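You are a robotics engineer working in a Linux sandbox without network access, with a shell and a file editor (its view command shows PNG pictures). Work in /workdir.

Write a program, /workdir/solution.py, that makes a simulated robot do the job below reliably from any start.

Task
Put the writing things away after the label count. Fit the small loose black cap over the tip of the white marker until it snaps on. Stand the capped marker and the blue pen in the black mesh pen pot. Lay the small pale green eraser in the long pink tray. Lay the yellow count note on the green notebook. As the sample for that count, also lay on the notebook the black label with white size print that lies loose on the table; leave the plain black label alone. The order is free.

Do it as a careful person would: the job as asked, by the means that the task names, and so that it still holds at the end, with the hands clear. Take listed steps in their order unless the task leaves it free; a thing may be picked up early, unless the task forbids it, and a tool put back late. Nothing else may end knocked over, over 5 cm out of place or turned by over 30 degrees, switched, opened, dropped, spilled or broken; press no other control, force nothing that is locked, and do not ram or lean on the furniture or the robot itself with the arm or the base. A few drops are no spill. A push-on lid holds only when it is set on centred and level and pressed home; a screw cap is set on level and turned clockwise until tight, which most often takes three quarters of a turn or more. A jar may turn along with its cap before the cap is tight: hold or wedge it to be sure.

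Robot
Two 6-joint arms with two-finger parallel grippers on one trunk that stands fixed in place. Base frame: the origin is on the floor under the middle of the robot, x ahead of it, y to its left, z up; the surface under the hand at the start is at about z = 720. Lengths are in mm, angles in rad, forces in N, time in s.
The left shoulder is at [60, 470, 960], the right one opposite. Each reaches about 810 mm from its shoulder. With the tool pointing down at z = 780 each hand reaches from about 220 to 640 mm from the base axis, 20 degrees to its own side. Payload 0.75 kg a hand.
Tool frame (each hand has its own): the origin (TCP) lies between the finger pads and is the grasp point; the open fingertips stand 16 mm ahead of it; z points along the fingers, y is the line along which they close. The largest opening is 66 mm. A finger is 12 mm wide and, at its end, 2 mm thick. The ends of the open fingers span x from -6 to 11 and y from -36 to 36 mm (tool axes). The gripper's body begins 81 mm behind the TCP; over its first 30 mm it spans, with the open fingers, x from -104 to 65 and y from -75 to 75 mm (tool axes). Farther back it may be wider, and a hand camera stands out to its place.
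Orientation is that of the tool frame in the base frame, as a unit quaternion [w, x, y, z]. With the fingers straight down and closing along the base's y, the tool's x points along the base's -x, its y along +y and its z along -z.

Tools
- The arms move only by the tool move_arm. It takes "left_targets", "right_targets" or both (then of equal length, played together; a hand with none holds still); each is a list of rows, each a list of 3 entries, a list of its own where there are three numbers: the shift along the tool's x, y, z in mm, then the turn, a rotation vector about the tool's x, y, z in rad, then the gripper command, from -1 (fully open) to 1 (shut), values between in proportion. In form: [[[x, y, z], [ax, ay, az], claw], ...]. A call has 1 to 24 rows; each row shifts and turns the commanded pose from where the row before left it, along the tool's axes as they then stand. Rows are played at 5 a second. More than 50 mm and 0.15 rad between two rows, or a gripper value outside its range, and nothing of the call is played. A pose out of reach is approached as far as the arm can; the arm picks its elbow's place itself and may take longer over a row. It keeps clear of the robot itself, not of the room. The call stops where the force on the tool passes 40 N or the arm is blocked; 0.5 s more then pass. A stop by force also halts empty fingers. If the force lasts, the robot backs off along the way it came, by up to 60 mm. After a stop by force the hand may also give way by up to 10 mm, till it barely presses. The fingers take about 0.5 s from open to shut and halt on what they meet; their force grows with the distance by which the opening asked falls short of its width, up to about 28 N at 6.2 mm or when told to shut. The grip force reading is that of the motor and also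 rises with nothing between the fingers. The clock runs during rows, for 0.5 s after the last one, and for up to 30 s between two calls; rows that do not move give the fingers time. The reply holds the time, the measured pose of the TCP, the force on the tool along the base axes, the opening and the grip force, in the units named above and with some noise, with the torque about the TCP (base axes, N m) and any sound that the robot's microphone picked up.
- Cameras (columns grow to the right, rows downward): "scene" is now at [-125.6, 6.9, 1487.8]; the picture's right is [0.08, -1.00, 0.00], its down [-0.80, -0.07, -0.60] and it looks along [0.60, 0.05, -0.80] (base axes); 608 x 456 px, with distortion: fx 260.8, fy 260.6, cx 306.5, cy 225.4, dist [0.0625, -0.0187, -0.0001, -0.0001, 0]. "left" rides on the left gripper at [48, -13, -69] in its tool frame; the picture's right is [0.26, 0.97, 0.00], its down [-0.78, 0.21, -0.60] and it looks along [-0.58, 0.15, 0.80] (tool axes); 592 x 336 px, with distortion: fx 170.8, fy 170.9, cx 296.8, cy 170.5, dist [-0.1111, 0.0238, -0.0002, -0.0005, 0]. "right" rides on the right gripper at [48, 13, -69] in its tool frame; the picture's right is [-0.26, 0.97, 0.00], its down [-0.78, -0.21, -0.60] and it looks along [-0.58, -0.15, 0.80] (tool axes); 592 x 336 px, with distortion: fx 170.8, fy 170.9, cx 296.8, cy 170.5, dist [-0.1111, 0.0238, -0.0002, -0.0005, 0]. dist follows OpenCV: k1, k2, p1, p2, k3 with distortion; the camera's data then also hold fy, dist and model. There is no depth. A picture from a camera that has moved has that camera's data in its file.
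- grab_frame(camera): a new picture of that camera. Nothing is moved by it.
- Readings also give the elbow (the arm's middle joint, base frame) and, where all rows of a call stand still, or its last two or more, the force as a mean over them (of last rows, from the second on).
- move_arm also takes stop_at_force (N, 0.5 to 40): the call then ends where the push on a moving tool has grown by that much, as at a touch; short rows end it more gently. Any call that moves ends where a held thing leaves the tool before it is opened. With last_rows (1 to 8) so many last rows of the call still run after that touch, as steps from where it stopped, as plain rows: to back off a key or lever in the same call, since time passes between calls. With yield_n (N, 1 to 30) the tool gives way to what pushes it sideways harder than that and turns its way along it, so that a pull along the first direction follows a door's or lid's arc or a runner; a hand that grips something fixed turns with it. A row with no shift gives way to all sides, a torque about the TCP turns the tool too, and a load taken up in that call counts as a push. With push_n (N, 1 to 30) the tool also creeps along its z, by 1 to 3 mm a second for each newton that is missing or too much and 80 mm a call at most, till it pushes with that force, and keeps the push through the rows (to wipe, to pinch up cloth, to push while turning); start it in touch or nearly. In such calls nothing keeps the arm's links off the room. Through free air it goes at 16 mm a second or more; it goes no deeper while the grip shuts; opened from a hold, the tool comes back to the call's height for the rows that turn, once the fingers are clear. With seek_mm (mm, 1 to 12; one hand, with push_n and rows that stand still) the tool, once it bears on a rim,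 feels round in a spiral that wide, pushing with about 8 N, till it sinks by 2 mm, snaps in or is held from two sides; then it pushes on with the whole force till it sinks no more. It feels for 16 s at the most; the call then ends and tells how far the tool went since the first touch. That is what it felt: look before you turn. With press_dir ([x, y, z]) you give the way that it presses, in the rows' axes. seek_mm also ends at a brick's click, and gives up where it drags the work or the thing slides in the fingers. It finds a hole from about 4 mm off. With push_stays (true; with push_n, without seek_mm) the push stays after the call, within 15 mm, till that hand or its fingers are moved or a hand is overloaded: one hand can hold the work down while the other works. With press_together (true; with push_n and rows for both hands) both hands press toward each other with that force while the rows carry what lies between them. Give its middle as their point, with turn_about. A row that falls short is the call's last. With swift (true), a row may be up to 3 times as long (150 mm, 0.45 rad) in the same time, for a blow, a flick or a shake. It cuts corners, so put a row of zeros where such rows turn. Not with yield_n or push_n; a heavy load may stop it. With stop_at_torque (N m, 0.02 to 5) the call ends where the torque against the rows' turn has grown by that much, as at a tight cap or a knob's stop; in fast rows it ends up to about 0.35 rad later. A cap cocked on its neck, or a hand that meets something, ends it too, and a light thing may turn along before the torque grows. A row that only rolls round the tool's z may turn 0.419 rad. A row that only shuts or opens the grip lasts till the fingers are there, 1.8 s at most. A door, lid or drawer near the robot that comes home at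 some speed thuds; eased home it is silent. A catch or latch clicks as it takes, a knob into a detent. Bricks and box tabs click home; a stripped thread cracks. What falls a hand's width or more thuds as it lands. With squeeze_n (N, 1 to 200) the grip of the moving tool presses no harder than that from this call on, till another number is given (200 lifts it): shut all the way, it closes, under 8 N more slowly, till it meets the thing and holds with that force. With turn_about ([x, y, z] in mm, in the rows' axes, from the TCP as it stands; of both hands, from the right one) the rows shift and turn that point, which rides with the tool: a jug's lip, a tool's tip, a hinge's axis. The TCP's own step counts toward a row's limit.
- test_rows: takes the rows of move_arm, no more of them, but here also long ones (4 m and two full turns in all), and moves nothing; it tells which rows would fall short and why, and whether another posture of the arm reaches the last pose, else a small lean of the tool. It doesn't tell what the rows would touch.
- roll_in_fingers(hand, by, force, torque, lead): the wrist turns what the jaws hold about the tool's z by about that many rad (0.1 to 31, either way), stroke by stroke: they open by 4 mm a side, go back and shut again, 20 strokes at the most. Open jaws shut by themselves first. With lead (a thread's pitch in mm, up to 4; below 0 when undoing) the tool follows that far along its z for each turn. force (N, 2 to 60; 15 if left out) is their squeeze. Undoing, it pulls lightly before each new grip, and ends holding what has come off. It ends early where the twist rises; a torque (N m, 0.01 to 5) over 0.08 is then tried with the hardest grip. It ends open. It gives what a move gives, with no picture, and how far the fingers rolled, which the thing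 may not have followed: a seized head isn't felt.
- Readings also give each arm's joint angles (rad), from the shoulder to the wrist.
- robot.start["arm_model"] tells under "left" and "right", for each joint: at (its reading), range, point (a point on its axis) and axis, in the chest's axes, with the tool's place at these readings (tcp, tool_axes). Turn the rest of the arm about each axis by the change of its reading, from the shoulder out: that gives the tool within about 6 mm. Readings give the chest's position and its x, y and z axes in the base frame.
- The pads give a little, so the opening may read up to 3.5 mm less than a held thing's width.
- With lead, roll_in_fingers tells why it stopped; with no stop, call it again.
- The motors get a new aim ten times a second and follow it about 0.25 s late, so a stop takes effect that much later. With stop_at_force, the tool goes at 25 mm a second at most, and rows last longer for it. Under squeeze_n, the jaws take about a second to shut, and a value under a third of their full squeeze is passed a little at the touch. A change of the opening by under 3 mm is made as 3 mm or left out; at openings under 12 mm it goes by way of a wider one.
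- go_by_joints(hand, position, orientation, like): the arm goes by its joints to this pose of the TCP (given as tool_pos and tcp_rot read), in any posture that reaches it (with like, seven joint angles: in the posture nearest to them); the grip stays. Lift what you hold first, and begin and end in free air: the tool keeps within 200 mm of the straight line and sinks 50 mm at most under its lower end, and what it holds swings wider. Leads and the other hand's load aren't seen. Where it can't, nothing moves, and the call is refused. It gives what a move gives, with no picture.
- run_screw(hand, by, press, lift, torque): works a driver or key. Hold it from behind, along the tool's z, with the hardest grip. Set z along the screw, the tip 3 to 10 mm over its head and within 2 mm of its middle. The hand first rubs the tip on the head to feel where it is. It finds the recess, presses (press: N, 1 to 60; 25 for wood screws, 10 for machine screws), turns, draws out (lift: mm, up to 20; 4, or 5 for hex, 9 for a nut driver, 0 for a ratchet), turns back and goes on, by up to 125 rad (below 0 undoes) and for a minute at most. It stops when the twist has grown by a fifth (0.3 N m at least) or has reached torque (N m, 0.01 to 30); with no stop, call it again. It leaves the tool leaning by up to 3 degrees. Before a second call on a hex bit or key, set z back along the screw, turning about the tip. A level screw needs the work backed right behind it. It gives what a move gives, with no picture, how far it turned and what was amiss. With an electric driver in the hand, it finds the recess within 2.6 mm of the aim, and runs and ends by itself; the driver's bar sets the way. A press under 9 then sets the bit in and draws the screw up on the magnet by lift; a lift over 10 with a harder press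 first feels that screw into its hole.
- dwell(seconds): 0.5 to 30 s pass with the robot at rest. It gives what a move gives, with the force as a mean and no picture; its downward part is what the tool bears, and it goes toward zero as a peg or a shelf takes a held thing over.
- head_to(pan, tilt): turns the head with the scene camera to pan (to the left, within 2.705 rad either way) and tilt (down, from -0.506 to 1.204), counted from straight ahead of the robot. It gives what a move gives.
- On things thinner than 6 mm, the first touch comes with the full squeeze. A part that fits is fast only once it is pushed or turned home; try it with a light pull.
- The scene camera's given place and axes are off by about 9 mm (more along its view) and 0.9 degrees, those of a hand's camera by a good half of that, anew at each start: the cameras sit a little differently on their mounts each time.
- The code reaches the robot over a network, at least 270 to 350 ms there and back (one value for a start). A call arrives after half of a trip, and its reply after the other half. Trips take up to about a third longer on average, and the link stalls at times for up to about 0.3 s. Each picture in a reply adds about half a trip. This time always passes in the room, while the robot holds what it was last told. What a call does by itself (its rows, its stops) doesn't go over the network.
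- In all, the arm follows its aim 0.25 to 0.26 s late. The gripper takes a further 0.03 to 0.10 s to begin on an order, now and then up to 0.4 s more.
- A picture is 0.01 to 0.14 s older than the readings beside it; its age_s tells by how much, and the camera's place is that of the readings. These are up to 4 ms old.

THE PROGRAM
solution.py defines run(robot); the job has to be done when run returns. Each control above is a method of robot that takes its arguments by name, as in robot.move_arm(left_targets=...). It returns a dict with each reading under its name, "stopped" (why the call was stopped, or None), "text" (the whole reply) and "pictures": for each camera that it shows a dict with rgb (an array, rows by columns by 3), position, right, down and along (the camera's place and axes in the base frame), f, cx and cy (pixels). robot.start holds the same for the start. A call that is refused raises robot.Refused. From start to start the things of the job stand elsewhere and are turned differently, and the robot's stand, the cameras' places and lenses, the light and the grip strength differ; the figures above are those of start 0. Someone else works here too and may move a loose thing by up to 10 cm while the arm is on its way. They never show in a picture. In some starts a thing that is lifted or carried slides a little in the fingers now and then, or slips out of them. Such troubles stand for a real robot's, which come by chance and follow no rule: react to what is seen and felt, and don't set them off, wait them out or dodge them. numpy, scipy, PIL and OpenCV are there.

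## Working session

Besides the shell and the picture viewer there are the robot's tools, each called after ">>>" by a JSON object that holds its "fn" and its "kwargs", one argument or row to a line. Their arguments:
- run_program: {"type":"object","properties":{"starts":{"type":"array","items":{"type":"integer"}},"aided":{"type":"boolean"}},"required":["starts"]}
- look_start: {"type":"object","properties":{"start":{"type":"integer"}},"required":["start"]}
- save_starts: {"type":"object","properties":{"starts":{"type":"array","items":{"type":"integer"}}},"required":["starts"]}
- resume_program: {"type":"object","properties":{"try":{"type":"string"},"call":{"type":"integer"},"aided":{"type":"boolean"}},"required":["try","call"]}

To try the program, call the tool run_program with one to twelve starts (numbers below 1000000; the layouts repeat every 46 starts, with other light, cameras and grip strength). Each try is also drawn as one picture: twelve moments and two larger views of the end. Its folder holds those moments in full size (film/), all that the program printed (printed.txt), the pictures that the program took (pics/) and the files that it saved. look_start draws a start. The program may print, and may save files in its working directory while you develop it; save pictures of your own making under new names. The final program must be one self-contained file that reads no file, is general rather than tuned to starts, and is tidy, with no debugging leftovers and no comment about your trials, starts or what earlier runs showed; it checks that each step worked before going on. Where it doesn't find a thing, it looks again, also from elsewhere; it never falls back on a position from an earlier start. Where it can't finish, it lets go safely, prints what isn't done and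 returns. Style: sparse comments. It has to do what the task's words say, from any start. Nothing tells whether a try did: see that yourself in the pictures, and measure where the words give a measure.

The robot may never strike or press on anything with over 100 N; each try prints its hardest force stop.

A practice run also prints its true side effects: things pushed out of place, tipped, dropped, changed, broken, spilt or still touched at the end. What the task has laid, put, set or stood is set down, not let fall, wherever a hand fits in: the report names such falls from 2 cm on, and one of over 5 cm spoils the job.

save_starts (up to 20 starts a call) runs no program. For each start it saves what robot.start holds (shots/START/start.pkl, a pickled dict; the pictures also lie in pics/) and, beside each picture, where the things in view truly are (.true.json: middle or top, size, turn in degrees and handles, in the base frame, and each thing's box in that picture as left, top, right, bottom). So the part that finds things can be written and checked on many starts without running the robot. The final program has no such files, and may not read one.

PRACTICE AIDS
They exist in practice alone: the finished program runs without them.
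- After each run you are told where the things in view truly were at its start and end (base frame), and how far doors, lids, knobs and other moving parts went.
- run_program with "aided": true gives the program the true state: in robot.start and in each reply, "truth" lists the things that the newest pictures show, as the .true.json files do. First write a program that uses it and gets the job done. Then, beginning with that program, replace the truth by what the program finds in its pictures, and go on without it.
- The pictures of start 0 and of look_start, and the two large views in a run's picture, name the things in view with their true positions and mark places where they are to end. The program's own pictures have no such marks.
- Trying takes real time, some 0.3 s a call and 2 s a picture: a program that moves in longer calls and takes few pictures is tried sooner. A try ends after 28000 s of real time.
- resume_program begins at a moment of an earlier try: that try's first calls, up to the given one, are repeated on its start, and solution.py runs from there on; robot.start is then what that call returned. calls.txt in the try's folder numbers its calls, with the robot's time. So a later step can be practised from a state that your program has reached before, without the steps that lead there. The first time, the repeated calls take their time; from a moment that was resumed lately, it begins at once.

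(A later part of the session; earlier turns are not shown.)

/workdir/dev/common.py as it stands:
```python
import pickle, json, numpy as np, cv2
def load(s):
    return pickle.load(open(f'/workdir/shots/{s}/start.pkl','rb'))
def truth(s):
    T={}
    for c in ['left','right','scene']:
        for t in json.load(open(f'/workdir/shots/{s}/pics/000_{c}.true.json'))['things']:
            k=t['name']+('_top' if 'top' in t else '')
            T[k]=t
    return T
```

View /workdir/runs/003_start0/film.png

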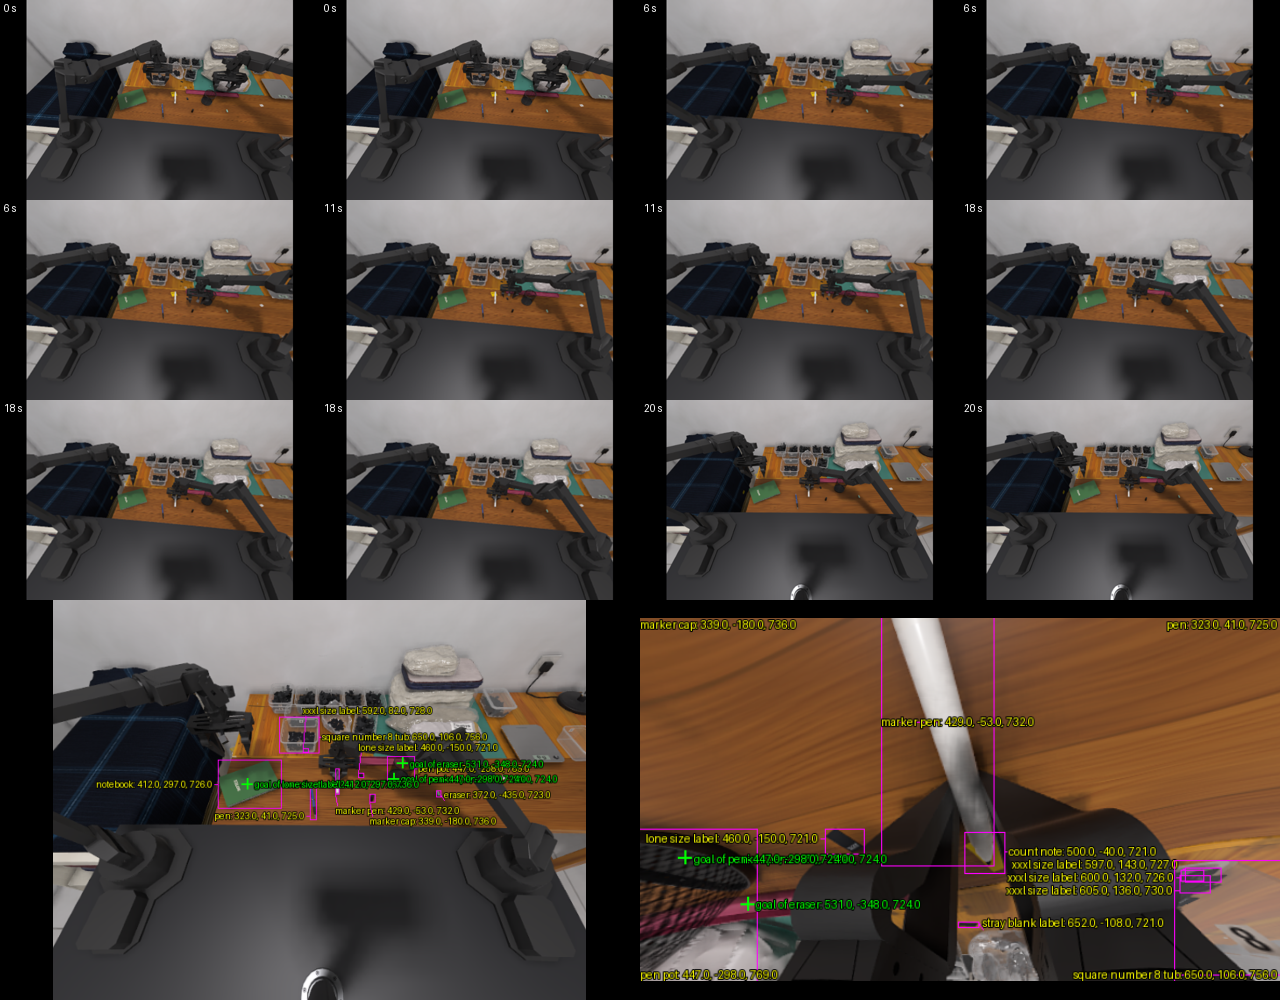

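```bash
cd /workdir; cat > dev/mont.py <<'E'
import sys,cv2,numpy as np,glob
# usage: mont.py out cols scale files...  (file may end with @x0,y0,x1,y1)
out,cols,sc=sys.argv[1],int(sys.argv[2]),float(sys.argv[3])
ims=[]
for a in sys.argv[4:]:
    pat,_,crop=a.partition('@')
    for f in sorted(glob.glob(pat)):
        im=cv2.imread(f)
        if crop:
            x0,y0,x1,y1=map(int,crop.split(',')); im=im[y0:y1,x0:x1]
        im=cv2.resize(im,None,fx=sc,fy=sc,interpolation=cv2.INTER_CUBIC if sc>=1 else cv2.INTER_AREA)
        p=f.split('/'); lab=(p[1][-8:]+' ' if len(p)>2 else '')+p[-1][:-4]
        cv2.putText(im,lab,(2,11),0,0.4,(0,255,255),1)
        ims.append(im)
h=max(i.shape[0] for i in ims); w=max(i.shape[1] for i in ims)
rows=-(-len(ims)//cols)
M=np.zeros((rows*h,cols*w,3),np.uint8)
for k,i in enumerate(ims): M[k//cols*h:k//cols*h+i.shape[0],k%cols*w:k%cols*w+i.shape[1]]=i
cv2.imwrite('/workdir/dev/v/'+out+'.png',M); print(M.shape,len(ims))
E
python3 dev/mont.py a 2 1.4 runs/003_start0/pics/0{07,09,12,14}_right.png
```

```text
(940, 1658, 3) 4
```

View /workdir/dev/v/a.png

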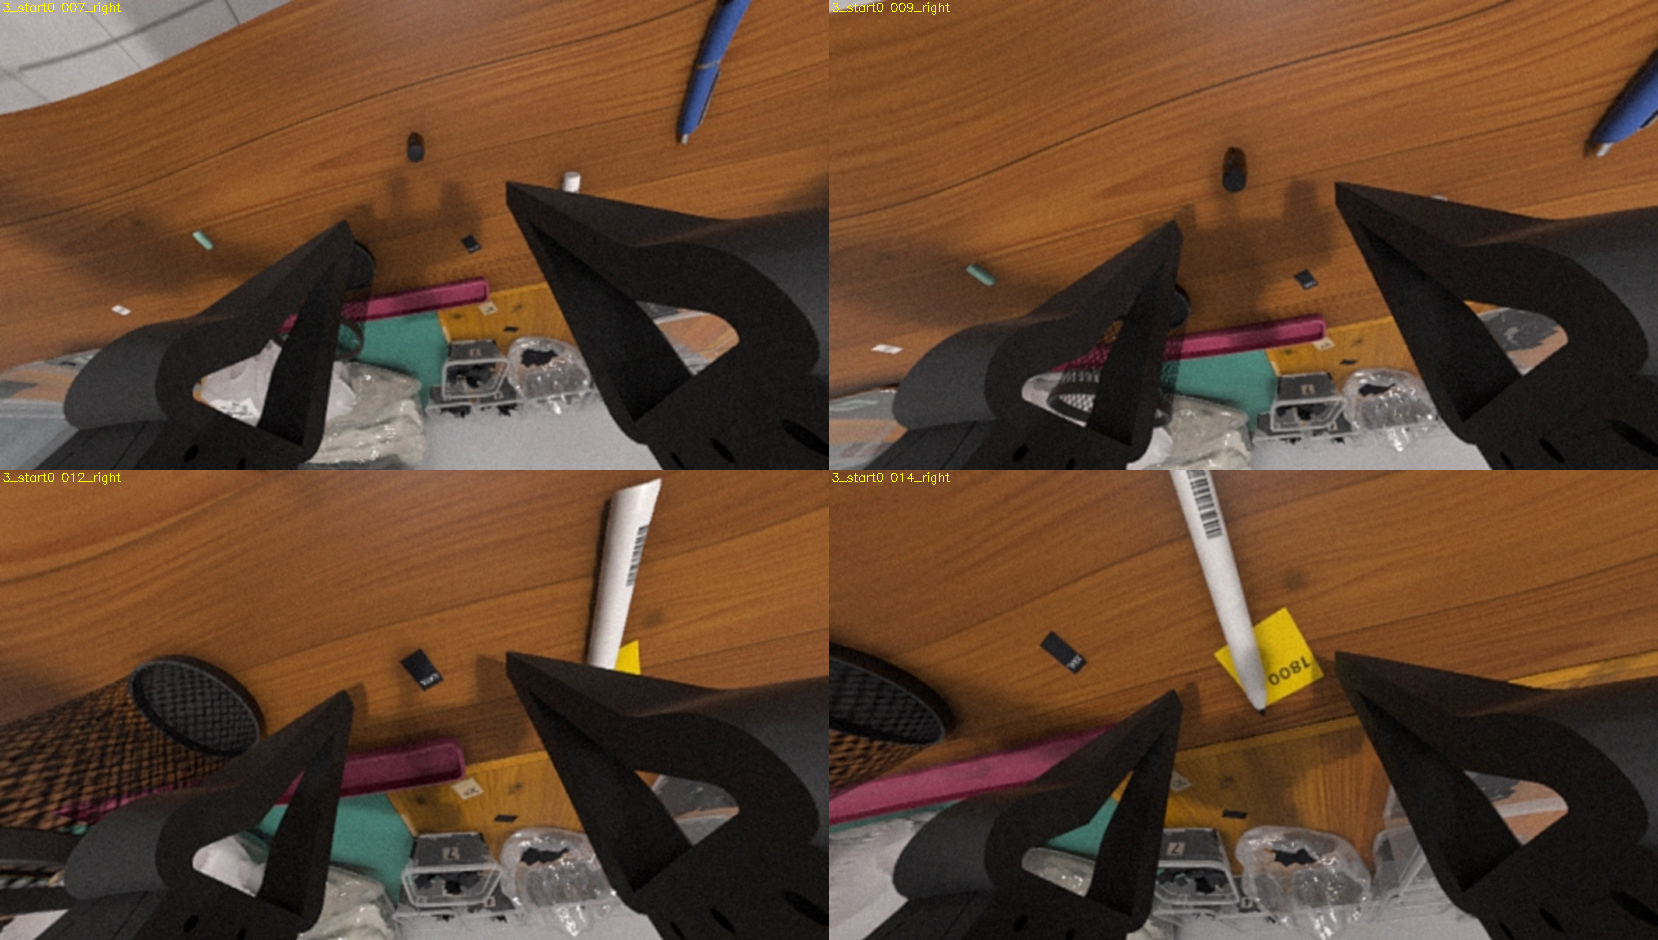

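```bash
cd /workdir; python3 - <<'E'
import cv2,numpy as np
a=cv2.imread('runs/003_start0/pics/009_right.png')[90:150,260:320]
b=cv2.imread('runs/003_start0/pics/007_right.png')[75:135,265:325]
c=cv2.imread('runs/003_start0/pics/014_right.png')[125:185,275:335]
f=lambda x: cv2.resize((255*(x/255.)**0.5).astype(np.uint8),None,fx=7,fy=7,interpolation=cv2.INTER_CUBIC)
cv2.imwrite('dev/v/a.png',np.hstack([f(a),f(b),f(c)]))
E
cat runs/003_start0/pics/009_right.json; python3 - <<'E'
import sys; sys.path.insert(0,'/workdir/dev')
from common import *
for s in range(0,40,4):
    d=load(s)
    print(s,d['left_tool_pos'],d['right_tool_pos'],d['head pan, tilt'],d['chest position'],[ (p['f'],p['cx'],p['cy'],p['rgb'].shape[:2],round(p['dist'][0],3)) for p in d['pictures'].values()], d['pictures']['scene']['position'])
for s in range(40):
    T=truth(s)
    if 'count slip' in T: print(T['count slip']); break
E
```

```text
{"position": [299.2, -164.7, 864.0], "right": [0.2556, 0.9667, 0.0129], "down": [0.7699, -0.2117, 0.602], "along": [0.5848, -0.1439, -0.7984], "f": 170.8, "cx": 296.8, "cy": 170.5, "fy": 170.9, "dist": [-0.1111, 0.0238, -0.0002, -0.0005, 0], "model": "radial", "age_s": 0.031}0 [347.4, 68.2, 1006.5] [338.6, -284.3, 988.7] [0.084, 0.927] [-0.2, -0.0, 960.0] [(260.8, 306.5, 225.4, (456, 608), np.float64(0.062)), (170.8, 296.8, 170.5, (336, 592), np.float64(-0.111)), (170.8, 296.8, 170.5, (336, 592), np.float64(-0.111))] [-125.6    6.9 1487.8]
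4 [335.5, 114.4, 1001.5] [356.5, -218.6, 1019.1] [-0.159, 0.96] [0.1, 0.0, 959.9] [(310.8, 306.5, 225.4, (456, 608), np.float64(0.062)), (170.8, 296.8, 170.5, (336, 592), np.float64(-0.111)), (170.8, 296.8, 170.5, (336, 592), np.float64(-0.111))] [-128.6  -12.6 1485.2]
8 [288.6, 31.3, 1038.2] [395.5, -230.9, 966.0] [-0.031, 0.756] [-0.1, -0.0, 960.1] [(257.0, 306.5, 225.4, (456, 608), np.float64(0.062)), (170.8, 296.8, 170.5, (336, 592), np.float64(-0.111)), (170.8, 296.8, 170.5, (336, 592), np.float64(-0.111))] [-115.    -2.9 1502.7]
12 [339.9, 98.5, 997.4] [375.3, -183.1, 949.6] [0.035, 0.993] [-0.1, -0.0, 960.0] [(310.7, 306.5, 225.4, (456, 608), np.float64(0.062)), (170.8, 296.8, 170.5, (336, 592), np.float64(-0.111)), (170.8, 296.8, 170.5, (336, 592), np.float64(-0.111))] [-129.9    2.7 1482.6]
16 [286.5, 43.2, 1039.1] [327.4, -311.1, 992.3] [-0.096, 1.164] [-0.1, -0.0, 960.0] [(225.8, 306.5, 225.4, (456, 608), np.float64(0.062)), (170.8, 296.8, 170.5, (336, 592), np.float64(-0.111)), (170.8, 296.8, 170.5, (336, 592), np.float64(-0.111))] [-143.7   -6.  1470.4]
20 [288.9, 26.3, 1038.1] [397.7, -347.2, 1039.6] [-0.344, 0.871] [-0.1, 0.2, 960.0] [(235.9, 306.5, 225.4, (456, 608), np.float64(0.062)), (170.8, 296.8, 170.5, (336, 592), np.float64(-0.111)), (170.8, 296.8, 170.5, (336, 592), np.float64(-0.111))] [-126.7  -28.8 1492.5]
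24 [346.2, 72.9, 972.5] [432.2, -323.5, 974.7] [-0.202, 0.927] [-0.1, -0.1, 960.0] [(278.8, 306.5, 225.4, (456, 608), np.float64(0.062)), (170.8, 296.8, 170.5, (336, 592), np.float64(-0.111)), (170.8, 296.8, 170.5, (336, 592), np.float64(-0.111))] [-126.9  -16.5 1487.8]
28 [395.2, 135.4, 971.0] [373.7, -187.5, 961.7] [0.024, 0.841] [0.1, -0.1, 960.1] [(265.0, 306.5, 225.4, (456, 608), np.float64(0.062)), (170.8, 296.8, 170.5, (336, 592), np.float64(-0.111)), (170.8, 296.8, 170.5, (336, 592), np.float64(-0.111))] [-119.8    2.2 1495.1]
32 [347.8, 63.8, 971.8] [422.6, -349.3, 992.0] [0.007, 0.998] [0.1, -0.0, 960.1] [(242.5, 306.5, 225.4, (456, 608), np.float64(0.062)), (170.8, 296.8, 170.5, (336, 592), np.float64(-0.111)), (170.8, 296.8, 170.5, (336, 592), np.float64(-0.111))] [-1.3040e+02  5.0000e-01  1.4821e+03]
36 [342.4, 91.5, 1022.1] [370.9, -193.4, 1001.6] [-0.009, 0.911] [0.1, -0.0, 959.9] [(229.3, 306.5, 225.4, (456, 608), np.float64(0.062)), (170.8, 296.8, 170.5, (336, 592), np.float64(-0.111)), (170.8, 296.8, 170.5, (336, 592), np.float64(-0.111))] [-1.2420e+02 -7.0000e-01  1.4891e+03]
{'name': 'count slip', 'centre': [450.0, -700.0, 720.0], 'corners': [[461.0, -708.0, 721.0], [456.0, -687.0, 721.0], [439.0, -692.0, 721.0], [444.0, -713.0, 721.0]], 'top_z': 721.0, 'own_corners': [[439.0, -692.0, 721.0], [444.0, -713.0, 721.0], [461.0, -708.0, 721.0], [456.0, -687.0, 721.0]], 'lies_open': 1.0, 'box': [541, 202, 551, 208]}
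```

View /workdir/dev/v/a.png

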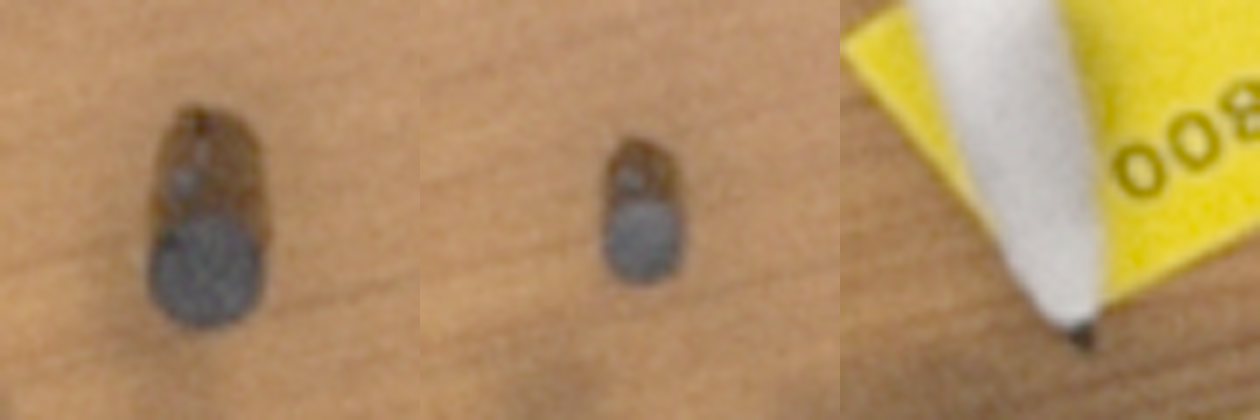

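```bash
cd /workdir; cat > dev/base1.py <<'E'
import numpy as np, cv2, pickle, time
from scipy.spatial.transform import Rotation as Rot
np.set_printoptions(precision=1,suppress=True,linewidth=200)
def q2R(q): return Rot.from_quat([q[1],q[2],q[3],q[0]]).as_matrix()
def rv(v): return Rot.from_rotvec(v).as_matrix()
def lg(R): return Rot.from_matrix(R).as_rotvec()
def down(yaw=0.,pitch=0.,az=None):
    """fingers down, yaw about z, then leaning by pitch so that they point toward azimuth az"""
    az=np.radians(yaw if az is None else az)
    return rv(np.radians(pitch)*np.array([np.sin(az),-np.cos(az),0]))@rv([0,0,np.radians(yaw)])@np.diag([-1.,1,-1])
class Arm:
    def __init__(s,robot,side):
        s.r=robot; s.side=side; s.last=robot.start; s.g=-1
        s.sync()
    def sync(s): s.p,s.R=s.meas()
    def meas(s): return np.array(s.last[s.side+'_tool_pos']), q2R(s.last[s.side+'_tcp_rot'])
    def rows(s,p,R,g,step=45,n=None):
        d=np.array(p,float)-s.p; r=lg(s.R.T@R)
        n=n or max(1,int(np.ceil(max(np.linalg.norm(d)/step,np.linalg.norm(r)/0.14))))
        rows=[]; Rc=s.R.copy(); dR=rv(r/n)
        for i in range(n):
            rows.append([list(map(float,Rc.T@d/n)),list(map(float,r/n)),g]); Rc=Rc@dR
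        return rows
    def go(s,p=None,R=None,g=None,step=45,n=None,still=0,quiet=False,**kw):
        p=s.p if p is None else np.array(p,float); R=s.R if R is None else R; g=s.g if g is None else g
        rows=s.rows(p,R,g,step,n)+[[[0,0,0],[0,0,0],g]]*still
        while rows:
            s.last=s.r.move_arm(**{s.side+'_targets':rows[:24]},**kw); rows=rows[24:]
        s.p=p; s.R=R; s.g=g
        mp,mR=s.meas()
        t=s.last['text'].split('\n'); ex=[l for l in t if not l.startswith(('time','left_','right_','chest','head','left joints','right joints'))]
        if not quiet or ex: print(s.side[0],'t',s.last['time'],'cmd',p,'err',mp-p,np.degrees(lg(mR@R.T)),'F',s.last[s.side+'_force'],'w',s.last[s.side+'_grip_width'],s.last[s.side+'_grasp_force'],ex)
        if s.last['stopped'] or np.linalg.norm(mp-p)>15 or np.linalg.norm(lg(mR@R.T))>0.06: print('resync'); s.sync()
        return s.last
def TT(rep):
    return {x['name']+('_top' if 'top' in x else ''):x for x in rep['truth']}
LOG=[]
def shot(robot,cam,arm):
    r=robot.grab_frame(camera=cam); LOG.append(dict(cam=cam,pic=r['pictures'][cam],truth=r.get('truth'),rd={k:v for k,v in arm.last.items() if k not in('pictures','truth','text')})); return r
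def dump(robot): pickle.dump(dict(log=LOG,start=dict(robot.start)),open('log.pkl','wb'))
E
cat dev/base1.py > solution.py; cat >> solution.py <<'E'
def run(robot):
    R=Arm(robot,'right'); L=Arm(robot,'left')
    rng=np.random.default_rng(1)
    L.go([250,420,1000],down(-20),quiet=True); R.go([250,-420,1000],down(20),quiet=True)
    robot.head_to(pan=0,tilt=1.0); shot(robot,'scene',R)
    for A,sg in((R,-1),(L,1)):
        for k in range(22):
            p=[rng.uniform(300,420),sg*rng.uniform(0,250),rng.uniform(860,950)]
            az=np.degrees(np.arctan2(p[1]-sg*470,p[0]-60))
            A.go(p,down(az+rng.uniform(-100,100),rng.uniform(0,25),az+rng.uniform(-60,60)),g=0.0 if k%2 else 1.0,still=2,quiet=True)
            shot(robot,A.side,A)
        A.go([250,sg*420,1000],down(-20*sg),quiet=True)
    dump(robot)
E
```

```text
(no output)
```

>>> {"fn": "run_program", "kwargs": {
  "starts": [0,2],
  "aided": true
}}

```text
start 0: the program ran to its end; ended at 163 s after 94 calls; force stops 0; side effects: none; picture: runs/004_start0/film.png
truly, at the start (base frame, mm): marker pen middle [464.0, -51.0, 727.0], turned -90.0 degrees; pen pot top [447.0, -298.0, 724.0], turned 97.0 degrees; pen middle [323.0, 41.0, 725.0], turned -172.0 degrees; eraser middle [372.0, -435.0, 723.0], turned 3.0 degrees; pen tray top [531.0, -348.0, 724.0], turned 89.0 degrees; count note middle [500.0, -40.0, 720.0], its own corners [[471.0, -27.0, 721.0], [486.0, -68.0, 720.0], [529.0, -53.0, 721.0], [515.0, -12.0, 721.0]], 100% lying open; notebook middle [412.0, 297.0, 726.0], turned 27.0 degrees; lone size label middle [460.0, -150.0, 721.0], its own corners [[446.0, -148.0, 721.0], [451.0, -161.0, 721.0], [474.0, -152.0, 721.0], [469.0, -139.0, 721.0]], 100%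 lying open; pen pot middle [447.0, -298.0, 769.0], turned 97.0 degrees; marker cap middle [339.0, -180.0, 736.0], turned -90.0 degrees; long pink tray middle [531.0, -348.0, 725.0], turned 89.0 degrees; xxxl size label middle [592.0, 82.0, 728.0], its own corners [[598.0, 94.0, 730.0], [586.0, 93.0, 725.0], [585.0, 70.0, 726.0], [598.0, 70.0, 733.0]], 100% lying open; tape tag middle [583.0, -140.0, 721.0], turned -72.0 degrees; square number 8 tub middle [650.0, 106.0, 756.0], turned -90.0 degrees; filled mailing bag middle [620.0, -513.0, 765.0]
truly, at the end (base frame, mm): marker pen middle [464.0, -51.0, 727.0], turned -90.0 degrees; pen pot top [447.0, -298.0, 724.0], turned 97.0 degrees; pen middle [323.0, 41.0, 725.0], turned -172.0 degrees; eraser middle [372.0, -435.0, 723.0], turned 3.0 degrees; pen tray top [531.0, -348.0, 724.0], turned 89.0 degrees; count note middle [500.0, -40.0, 720.0], its own corners [[471.0, -27.0, 721.0], [486.0, -68.0, 720.0], [529.0, -53.0, 721.0], [515.0, -12.0, 721.0]], 100% lying open; notebook middle [412.0, 297.0, 726.0], turned 27.0 degrees; lone size label middle [460.0, -150.0, 721.0], its own corners [[446.0, -148.0, 721.0], [451.0, -161.0, 721.0], [474.0, -152.0, 721.0], [469.0, -139.0, 721.0]], 100% lying open; pen pot middle [447.0, -298.0, 769.0], turned 97.0 degrees; marker cap middle [339.0, -180.0, 736.0], turned -90.0 degrees; long pink tray middle [531.0, -348.0, 725.0], turned 89.0 degrees; count slip middle [450.0, -700.0, 720.0], its own corners [[438.0, -692.0, 721.0], [444.0, -713.0, 721.0], [461.0, -709.0, 721.0], [456.0, -687.0, 721.0]], 100% lying open; filled mailing bag middle [620.0, -513.0, 765.0]
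r t 56.7 cmd [ 407.4 -105.7  913.1] err [-46.4 -28.5  12.7] [ -0.4  14.2 -88.2] F [-10.7, -10.5, -0.9] w 0.0 21.9 ['right hand out of reach, approached as far as the arm can: row 11 (row 11: joint 6 at its end (1 is at the shoulder); short by 4.0 mm and 0.087 rad)']
resync
r t 58.8 cmd [ 399.2 -221.4  919.4] err [-36.7  87.3   6.6] [  34.7   18.5 -119.4] F [-9.9, -11.6, -1.5] w 33.1 0.1 ['right hand out of reach, approached as far as the arm can: row 1 (row 1: joint 6 at its end (1 is at the shoulder); short by 6.0 mm and 0.122 rad)']
resync
r t 61.0 cmd [399.8 -15.7 934.3] err [ -38.3 -117.2   -8. ] [  20.4   16.2 -121.3] F [-8.8, -10.1, -1.6] w 0.0 21.7 ['right hand out of reach, approached as far as the arm can: row 1 (row 1: joint 6 at its end (1 is at the shoulder); short by 6.0 mm and 0.122 rad)']
resync
r t 62.7 cmd [383.  -44.6 895.7] err [-22.4 -86.2  29.6] [ 14.2   8.8 -89.7] F [-9.1, -11.8, -1.7] w 33.1 0.1 ['right hand out of reach, approached as far as the arm can: row 1 (row 1: joint 6 at its end (1 is at the shoulder); short by 6.0 mm and 0.122 rad)']
resync
resync
resync

start 2: the program ran to its end; ended at 163 s after 94 calls; force stops 0; side effects: none; picture: runs/004_start2/film.png
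truly, at the start (base frame, mm): marker pen middle [414.0, 49.0, 727.0], turned -90.0 degrees; pen pot top [373.0, -214.0, 724.0], turned -23.0 degrees; pen middle [250.0, 70.0, 725.0], turned -122.0 degrees; eraser middle [325.0, -122.0, 723.0], turned -68.0 degrees; pen tray top [475.0, -235.0, 724.0], turned -90.0 degrees; count note middle [450.0, 60.0, 720.0], its own corners [[421.0, 73.0, 721.0], [436.0, 32.0, 720.0], [479.0, 47.0, 721.0], [465.0, 88.0, 721.0]], 100% lying open; notebook middle [376.0, 254.0, 726.0], turned 81.0 degrees; lone size label middle [410.0, -50.0, 721.0], its own corners [[396.0, -48.0, 721.0], [401.0, -61.0, 721.0], [424.0, -52.0, 721.0], [419.0, -39.0, 721.0]], 100% lying open; pen pot middle [373.0, -214.0, 769.0], turned -23.0 degrees; marker cap middle [289.0, -80.0, 736.0], turned -90.0 degrees; long pink tray middle [475.0, -235.0, 725.0], turned -90.0 degrees; tape tag middle [533.0, -40.0, 721.0], turned -72.0 degrees; stray blank label middle [602.0, -8.0, 721.0], its own corners [[590.0, -15.0, 721.0], [602.0, -22.0, 721.0], [614.0, 0.0, 721.0], [601.0, 6.0, 721.0]], 100% lying open; filled mailing bag middle [570.0, -413.0, 765.0]; number 7 tub middle [678.0, -84.0, 742.0], turned -101.0 degrees; xxxl size label middle [542.0, 182.0, 728.0], its own corners [[548.0, 194.0, 730.0], [536.0, 193.0, 725.0], [535.0, 170.0, 726.0], [548.0, 170.0, 733.0]], 100% lying open
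truly, at the end (base frame, mm): marker pen middle [414.0, 49.0, 727.0], turned -90.0 degrees; pen pot top [373.0, -214.0, 724.0], turned -23.0 degrees; pen middle [250.0, 70.0, 725.0], turned -122.0 degrees; eraser middle [325.0, -122.0, 723.0], turned -68.0 degrees; pen tray top [475.0, -235.0, 724.0], turned -90.0 degrees; count note middle [450.0, 60.0, 720.0], its own corners [[421.0, 73.0, 721.0], [436.0, 32.0, 720.0], [479.0, 47.0, 721.0], [465.0, 88.0, 721.0]], 100% lying open; notebook middle [376.0, 254.0, 726.0], turned 81.0 degrees; lone size label middle [410.0, -50.0, 721.0], its own corners [[396.0, -48.0, 721.0], [401.0, -61.0, 721.0], [424.0, -52.0, 721.0], [419.0, -39.0, 721.0]], 100% lying open; pen pot middle [373.0, -214.0, 769.0], turned -23.0 degrees; count slip middle [400.0, -600.0, 720.0], its own corners [[388.0, -592.0, 721.0], [394.0, -613.0, 721.0], [411.0, -609.0, 721.0], [406.0, -587.0, 721.0]], 100% lying open; filled mailing bag middle [570.0, -413.0, 765.0]; long pink tray middle [475.0, -235.0, 725.0], turned -90.0 degrees; marker cap middle [289.0, -80.0, 736.0], turned -90.0 degrees; xxxl size label middle [555.0, 236.0, 730.0], its own corners [[559.0, 222.0, 731.0], [568.0, 232.0, 733.0], [552.0, 249.0, 728.0], [542.0, 239.0, 728.0]], 100% lying open
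r t 56.8 cmd [ 407.4 -105.7  913.1] err [-47.8 -29.8  13.5] [ -0.5  14.6 -88.4] F [-10.5, -10.7, -1.4] w 0.0 22.2 ['right hand out of reach, approached as far as the arm can: row 11 (row 11: joint 6 at its end (1 is at the shoulder); short by 4.0 mm and 0.087 rad)']
resync
r t 58.5 cmd [ 399.2 -221.4  919.4] err [-37.5  85.6   7.5] [  34.7   18.9 -119.9] F [-6.5, -9.0, 0.1] w 33.0 0.1 ['right hand out of reach, approached as far as the arm can: row 1 (row 1: joint 6 at its end (1 is at the shoulder); short by 6.0 mm and 0.122 rad)']
resync
r t 60.2 cmd [399.8 -15.7 934.3] err [ -37.7 -118.6   -6.8] [  20.4   16.5 -121.7] F [-11.3, -12.2, -2.0] w 0.0 22.1 ['right hand out of reach, approached as far as the arm can: row 1 (row 1: joint 6 at its end (1 is at the shoulder); short by 7.0 mm and 0.122 rad)']
resync
r t 62.3 cmd [383.  -44.6 895.7] err [-22.6 -87.4  32.2] [ 14.7   8.9 -89.8] F [-5.6, -7.6, 1.8] w 33.0 0.2 ['right hand out of reach, approached as far as the arm can: row 1 (row 1: joint 6 at its end (1 is at the shoulder); short by 6.0 mm and 0.122 rad)']
resync
resync
resync
resync
```

```bash
cd /workdir; ls runs/004_start0/; cat > dev/geo.py <<'E'
import numpy as np, cv2
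from scipy.spatial.transform import Rotation as Rot
np.set_printoptions(precision=1,suppress=True,linewidth=200)
def q2R(q): return Rot.from_quat([q[1],q[2],q[3],q[0]]).as_matrix()
def rv(v): return cv2.Rodrigues(np.asarray(v,float))[0]
def lg(R): return Rot.from_matrix(R).as_rotvec()
class Cam:
    def __init__(s,pic):
        s.rgb=pic['rgb']; s.p=np.array(pic['position'],float)
        U,_,V=np.linalg.svd(np.array([pic['right'],pic['down'],pic['along']],float).T); s.R=U@V
        s.f=np.array([pic['f'],pic.get('fy',pic['f'])]); s.c=np.array([pic['cx'],pic['cy']]); s.d=np.array(pic['dist'],float)
        s.K=np.array([[s.f[0],0,s.c[0]],[0,s.f[1],s.c[1]],[0,0,1]])
    def distort(s,n):
        k1,k2,p1,p2,k3=s.d; x,y=n[...,0],n[...,1]; r2=x*x+y*y; g=1+r2*(k1+r2*(k2+r2*k3))
        return np.stack([x*g+2*p1*x*y+p2*(r2+2*x*x),y*g+p1*(r2+2*y*y)+2*p2*x*y],-1)
    def proj(s,P):
        Q=(np.asarray(P,float)-s.p)@s.R; z=Q[...,2:]
        uv=s.distort(Q[...,:2]/np.maximum(z,1e-3))*s.f+s.c
        return np.clip(uv,-1e4,1e4)
    def norm(s,uv):
        t=(np.asarray(uv,float)-s.c)/s.f; n=t.copy()
        for _ in range(25): n=n+(t-s.distort(n))*0.8
        return np.concatenate([n,np.ones_like(n[...,:1])],-1)
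    def ray(s,uv): return s.norm(uv)@s.R.T
    def onz(s,uv,z=720.):
        d=s.ray(uv); return s.p+d*((z-s.p[2])/d[...,2:])
    def ortho(s,x0,x1,y0,y1,res=1.,z=720.,img=None):
        X,Y=np.meshgrid(np.arange(x1,x0,-res),np.arange(y1,y0,-res),indexing='ij')
        uv=s.proj(np.stack([X,Y,np.full_like(X,z,dtype=float)],-1)).astype(np.float32)
        return cv2.remap(s.rgb if img is None else img,uv[...,0],uv[...,1],cv2.INTER_CUBIC)
class Kin:
    def __init__(s,start,side):
        m=start['arm_model'][side]; i=[0,1,3,4,5,6]
        s.q0=np.array(m['at'])[i]; s.pt=np.array(m['point'])[i]+[0,0,960]; a=np.array(m['axis'])[i]; s.ax=a/np.linalg.norm(a,axis=1)[:,None]
        s.p0=np.array(m['tcp'])+[0,0,960]; U,_,V=np.linalg.svd(np.array(m['tool_axes']).T); s.R0=U@V; s.rng=np.array(m['range'])[i]
    def fk(s,q,full=False):
        R=np.eye(3); t=np.zeros(3); A=[]; P=[]
        for k in range(6):
            A.append(R@s.ax[k]); P.append(R@s.pt[k]+t)
            Rk=rv(s.ax[k]*(q[k]-s.q0[k])); t=R@(s.pt[k]-Rk@s.pt[k])+t; R=R@Rk
        p=R@s.p0+t; R=R@s.R0
        return (p,R,np.array(A),np.array(P)) if full else (p,R)
    def jac(s,q):
        p,R,A,P=s.fk(q,True); return p,R,np.vstack([np.cross(A,p-P).T,A.T])
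def joints(rd,side): return np.array(rd[side+'_joint angles'])[[0,1,3,4,5,6]]
E
python3 - <<'E'
import sys,pickle; sys.path.insert(0,'dev')
from geo import *
D=pickle.load(open('runs/004_start0/log.pkl','rb'))
ims=[]
for k,e in enumerate(D['log']):
    c=Cam(e['pic'])
    if k in(0,1,2,3,24,25): ims.append(c.ortho(120,680,-500,500,1.25))
    if e['cam']!='scene' and k%6==0:
        K=Kin(D['start'],e['cam']); p,R=K.fk(joints(e['rd'],e['cam'])); mp=np.array(e['rd'][e['cam']+'_tool_pos']); mR=q2R(e['rd'][e['cam']+'_tcp_rot'])
        print(p-mp,np.degrees(lg(R@mR.T)),mR.T@(c.p-mp),np.degrees(lg(mR.T@c.R)))
cv2.imwrite('dev/v/a.png',np.vstack([np.hstack(ims[i:i+2]) for i in (0,2,4)])[:,:,::-1])
E
```

```text
calls.txt
film
film.png
log.pkl
pics
printed.txt
solution.py
[0.3 0.2 0.7] [ 0. -0. -0.] [ 47.5  12.6 -69.4] [-25.9 -33.3 100.8]
[ 0.1  0.  -0. ] [-0.  -0.1  0. ] [ 47.8  12.6 -69.5] [-25.7 -33.4 100.7]
[0.4 0.1 0.1] [-0. -0. -0.] [ 47.6  13.  -69.4] [-25.7 -33.2 100.8]
[-0.3 -0.  -0.3] [-0.   0.1  0. ] [ 47.3 -13.6 -69.4] [-31.1 -23.9  72.4]
[-0.4 -0.   0.1] [0. 0. 0.] [ 47.3 -13.8 -69.2] [-31.2 -23.8  72.3]
[ 0.5 -0.4  0.4] [ 0.  -0.1  0. ] [ 48.2 -13.7 -69.4] [-31.3 -23.8  72.4]
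[0.2 0.3 0.2] [ 0. -0.  0.] [ 47.7 -13.5 -69.3] [-31.2 -23.8  72.3]
```

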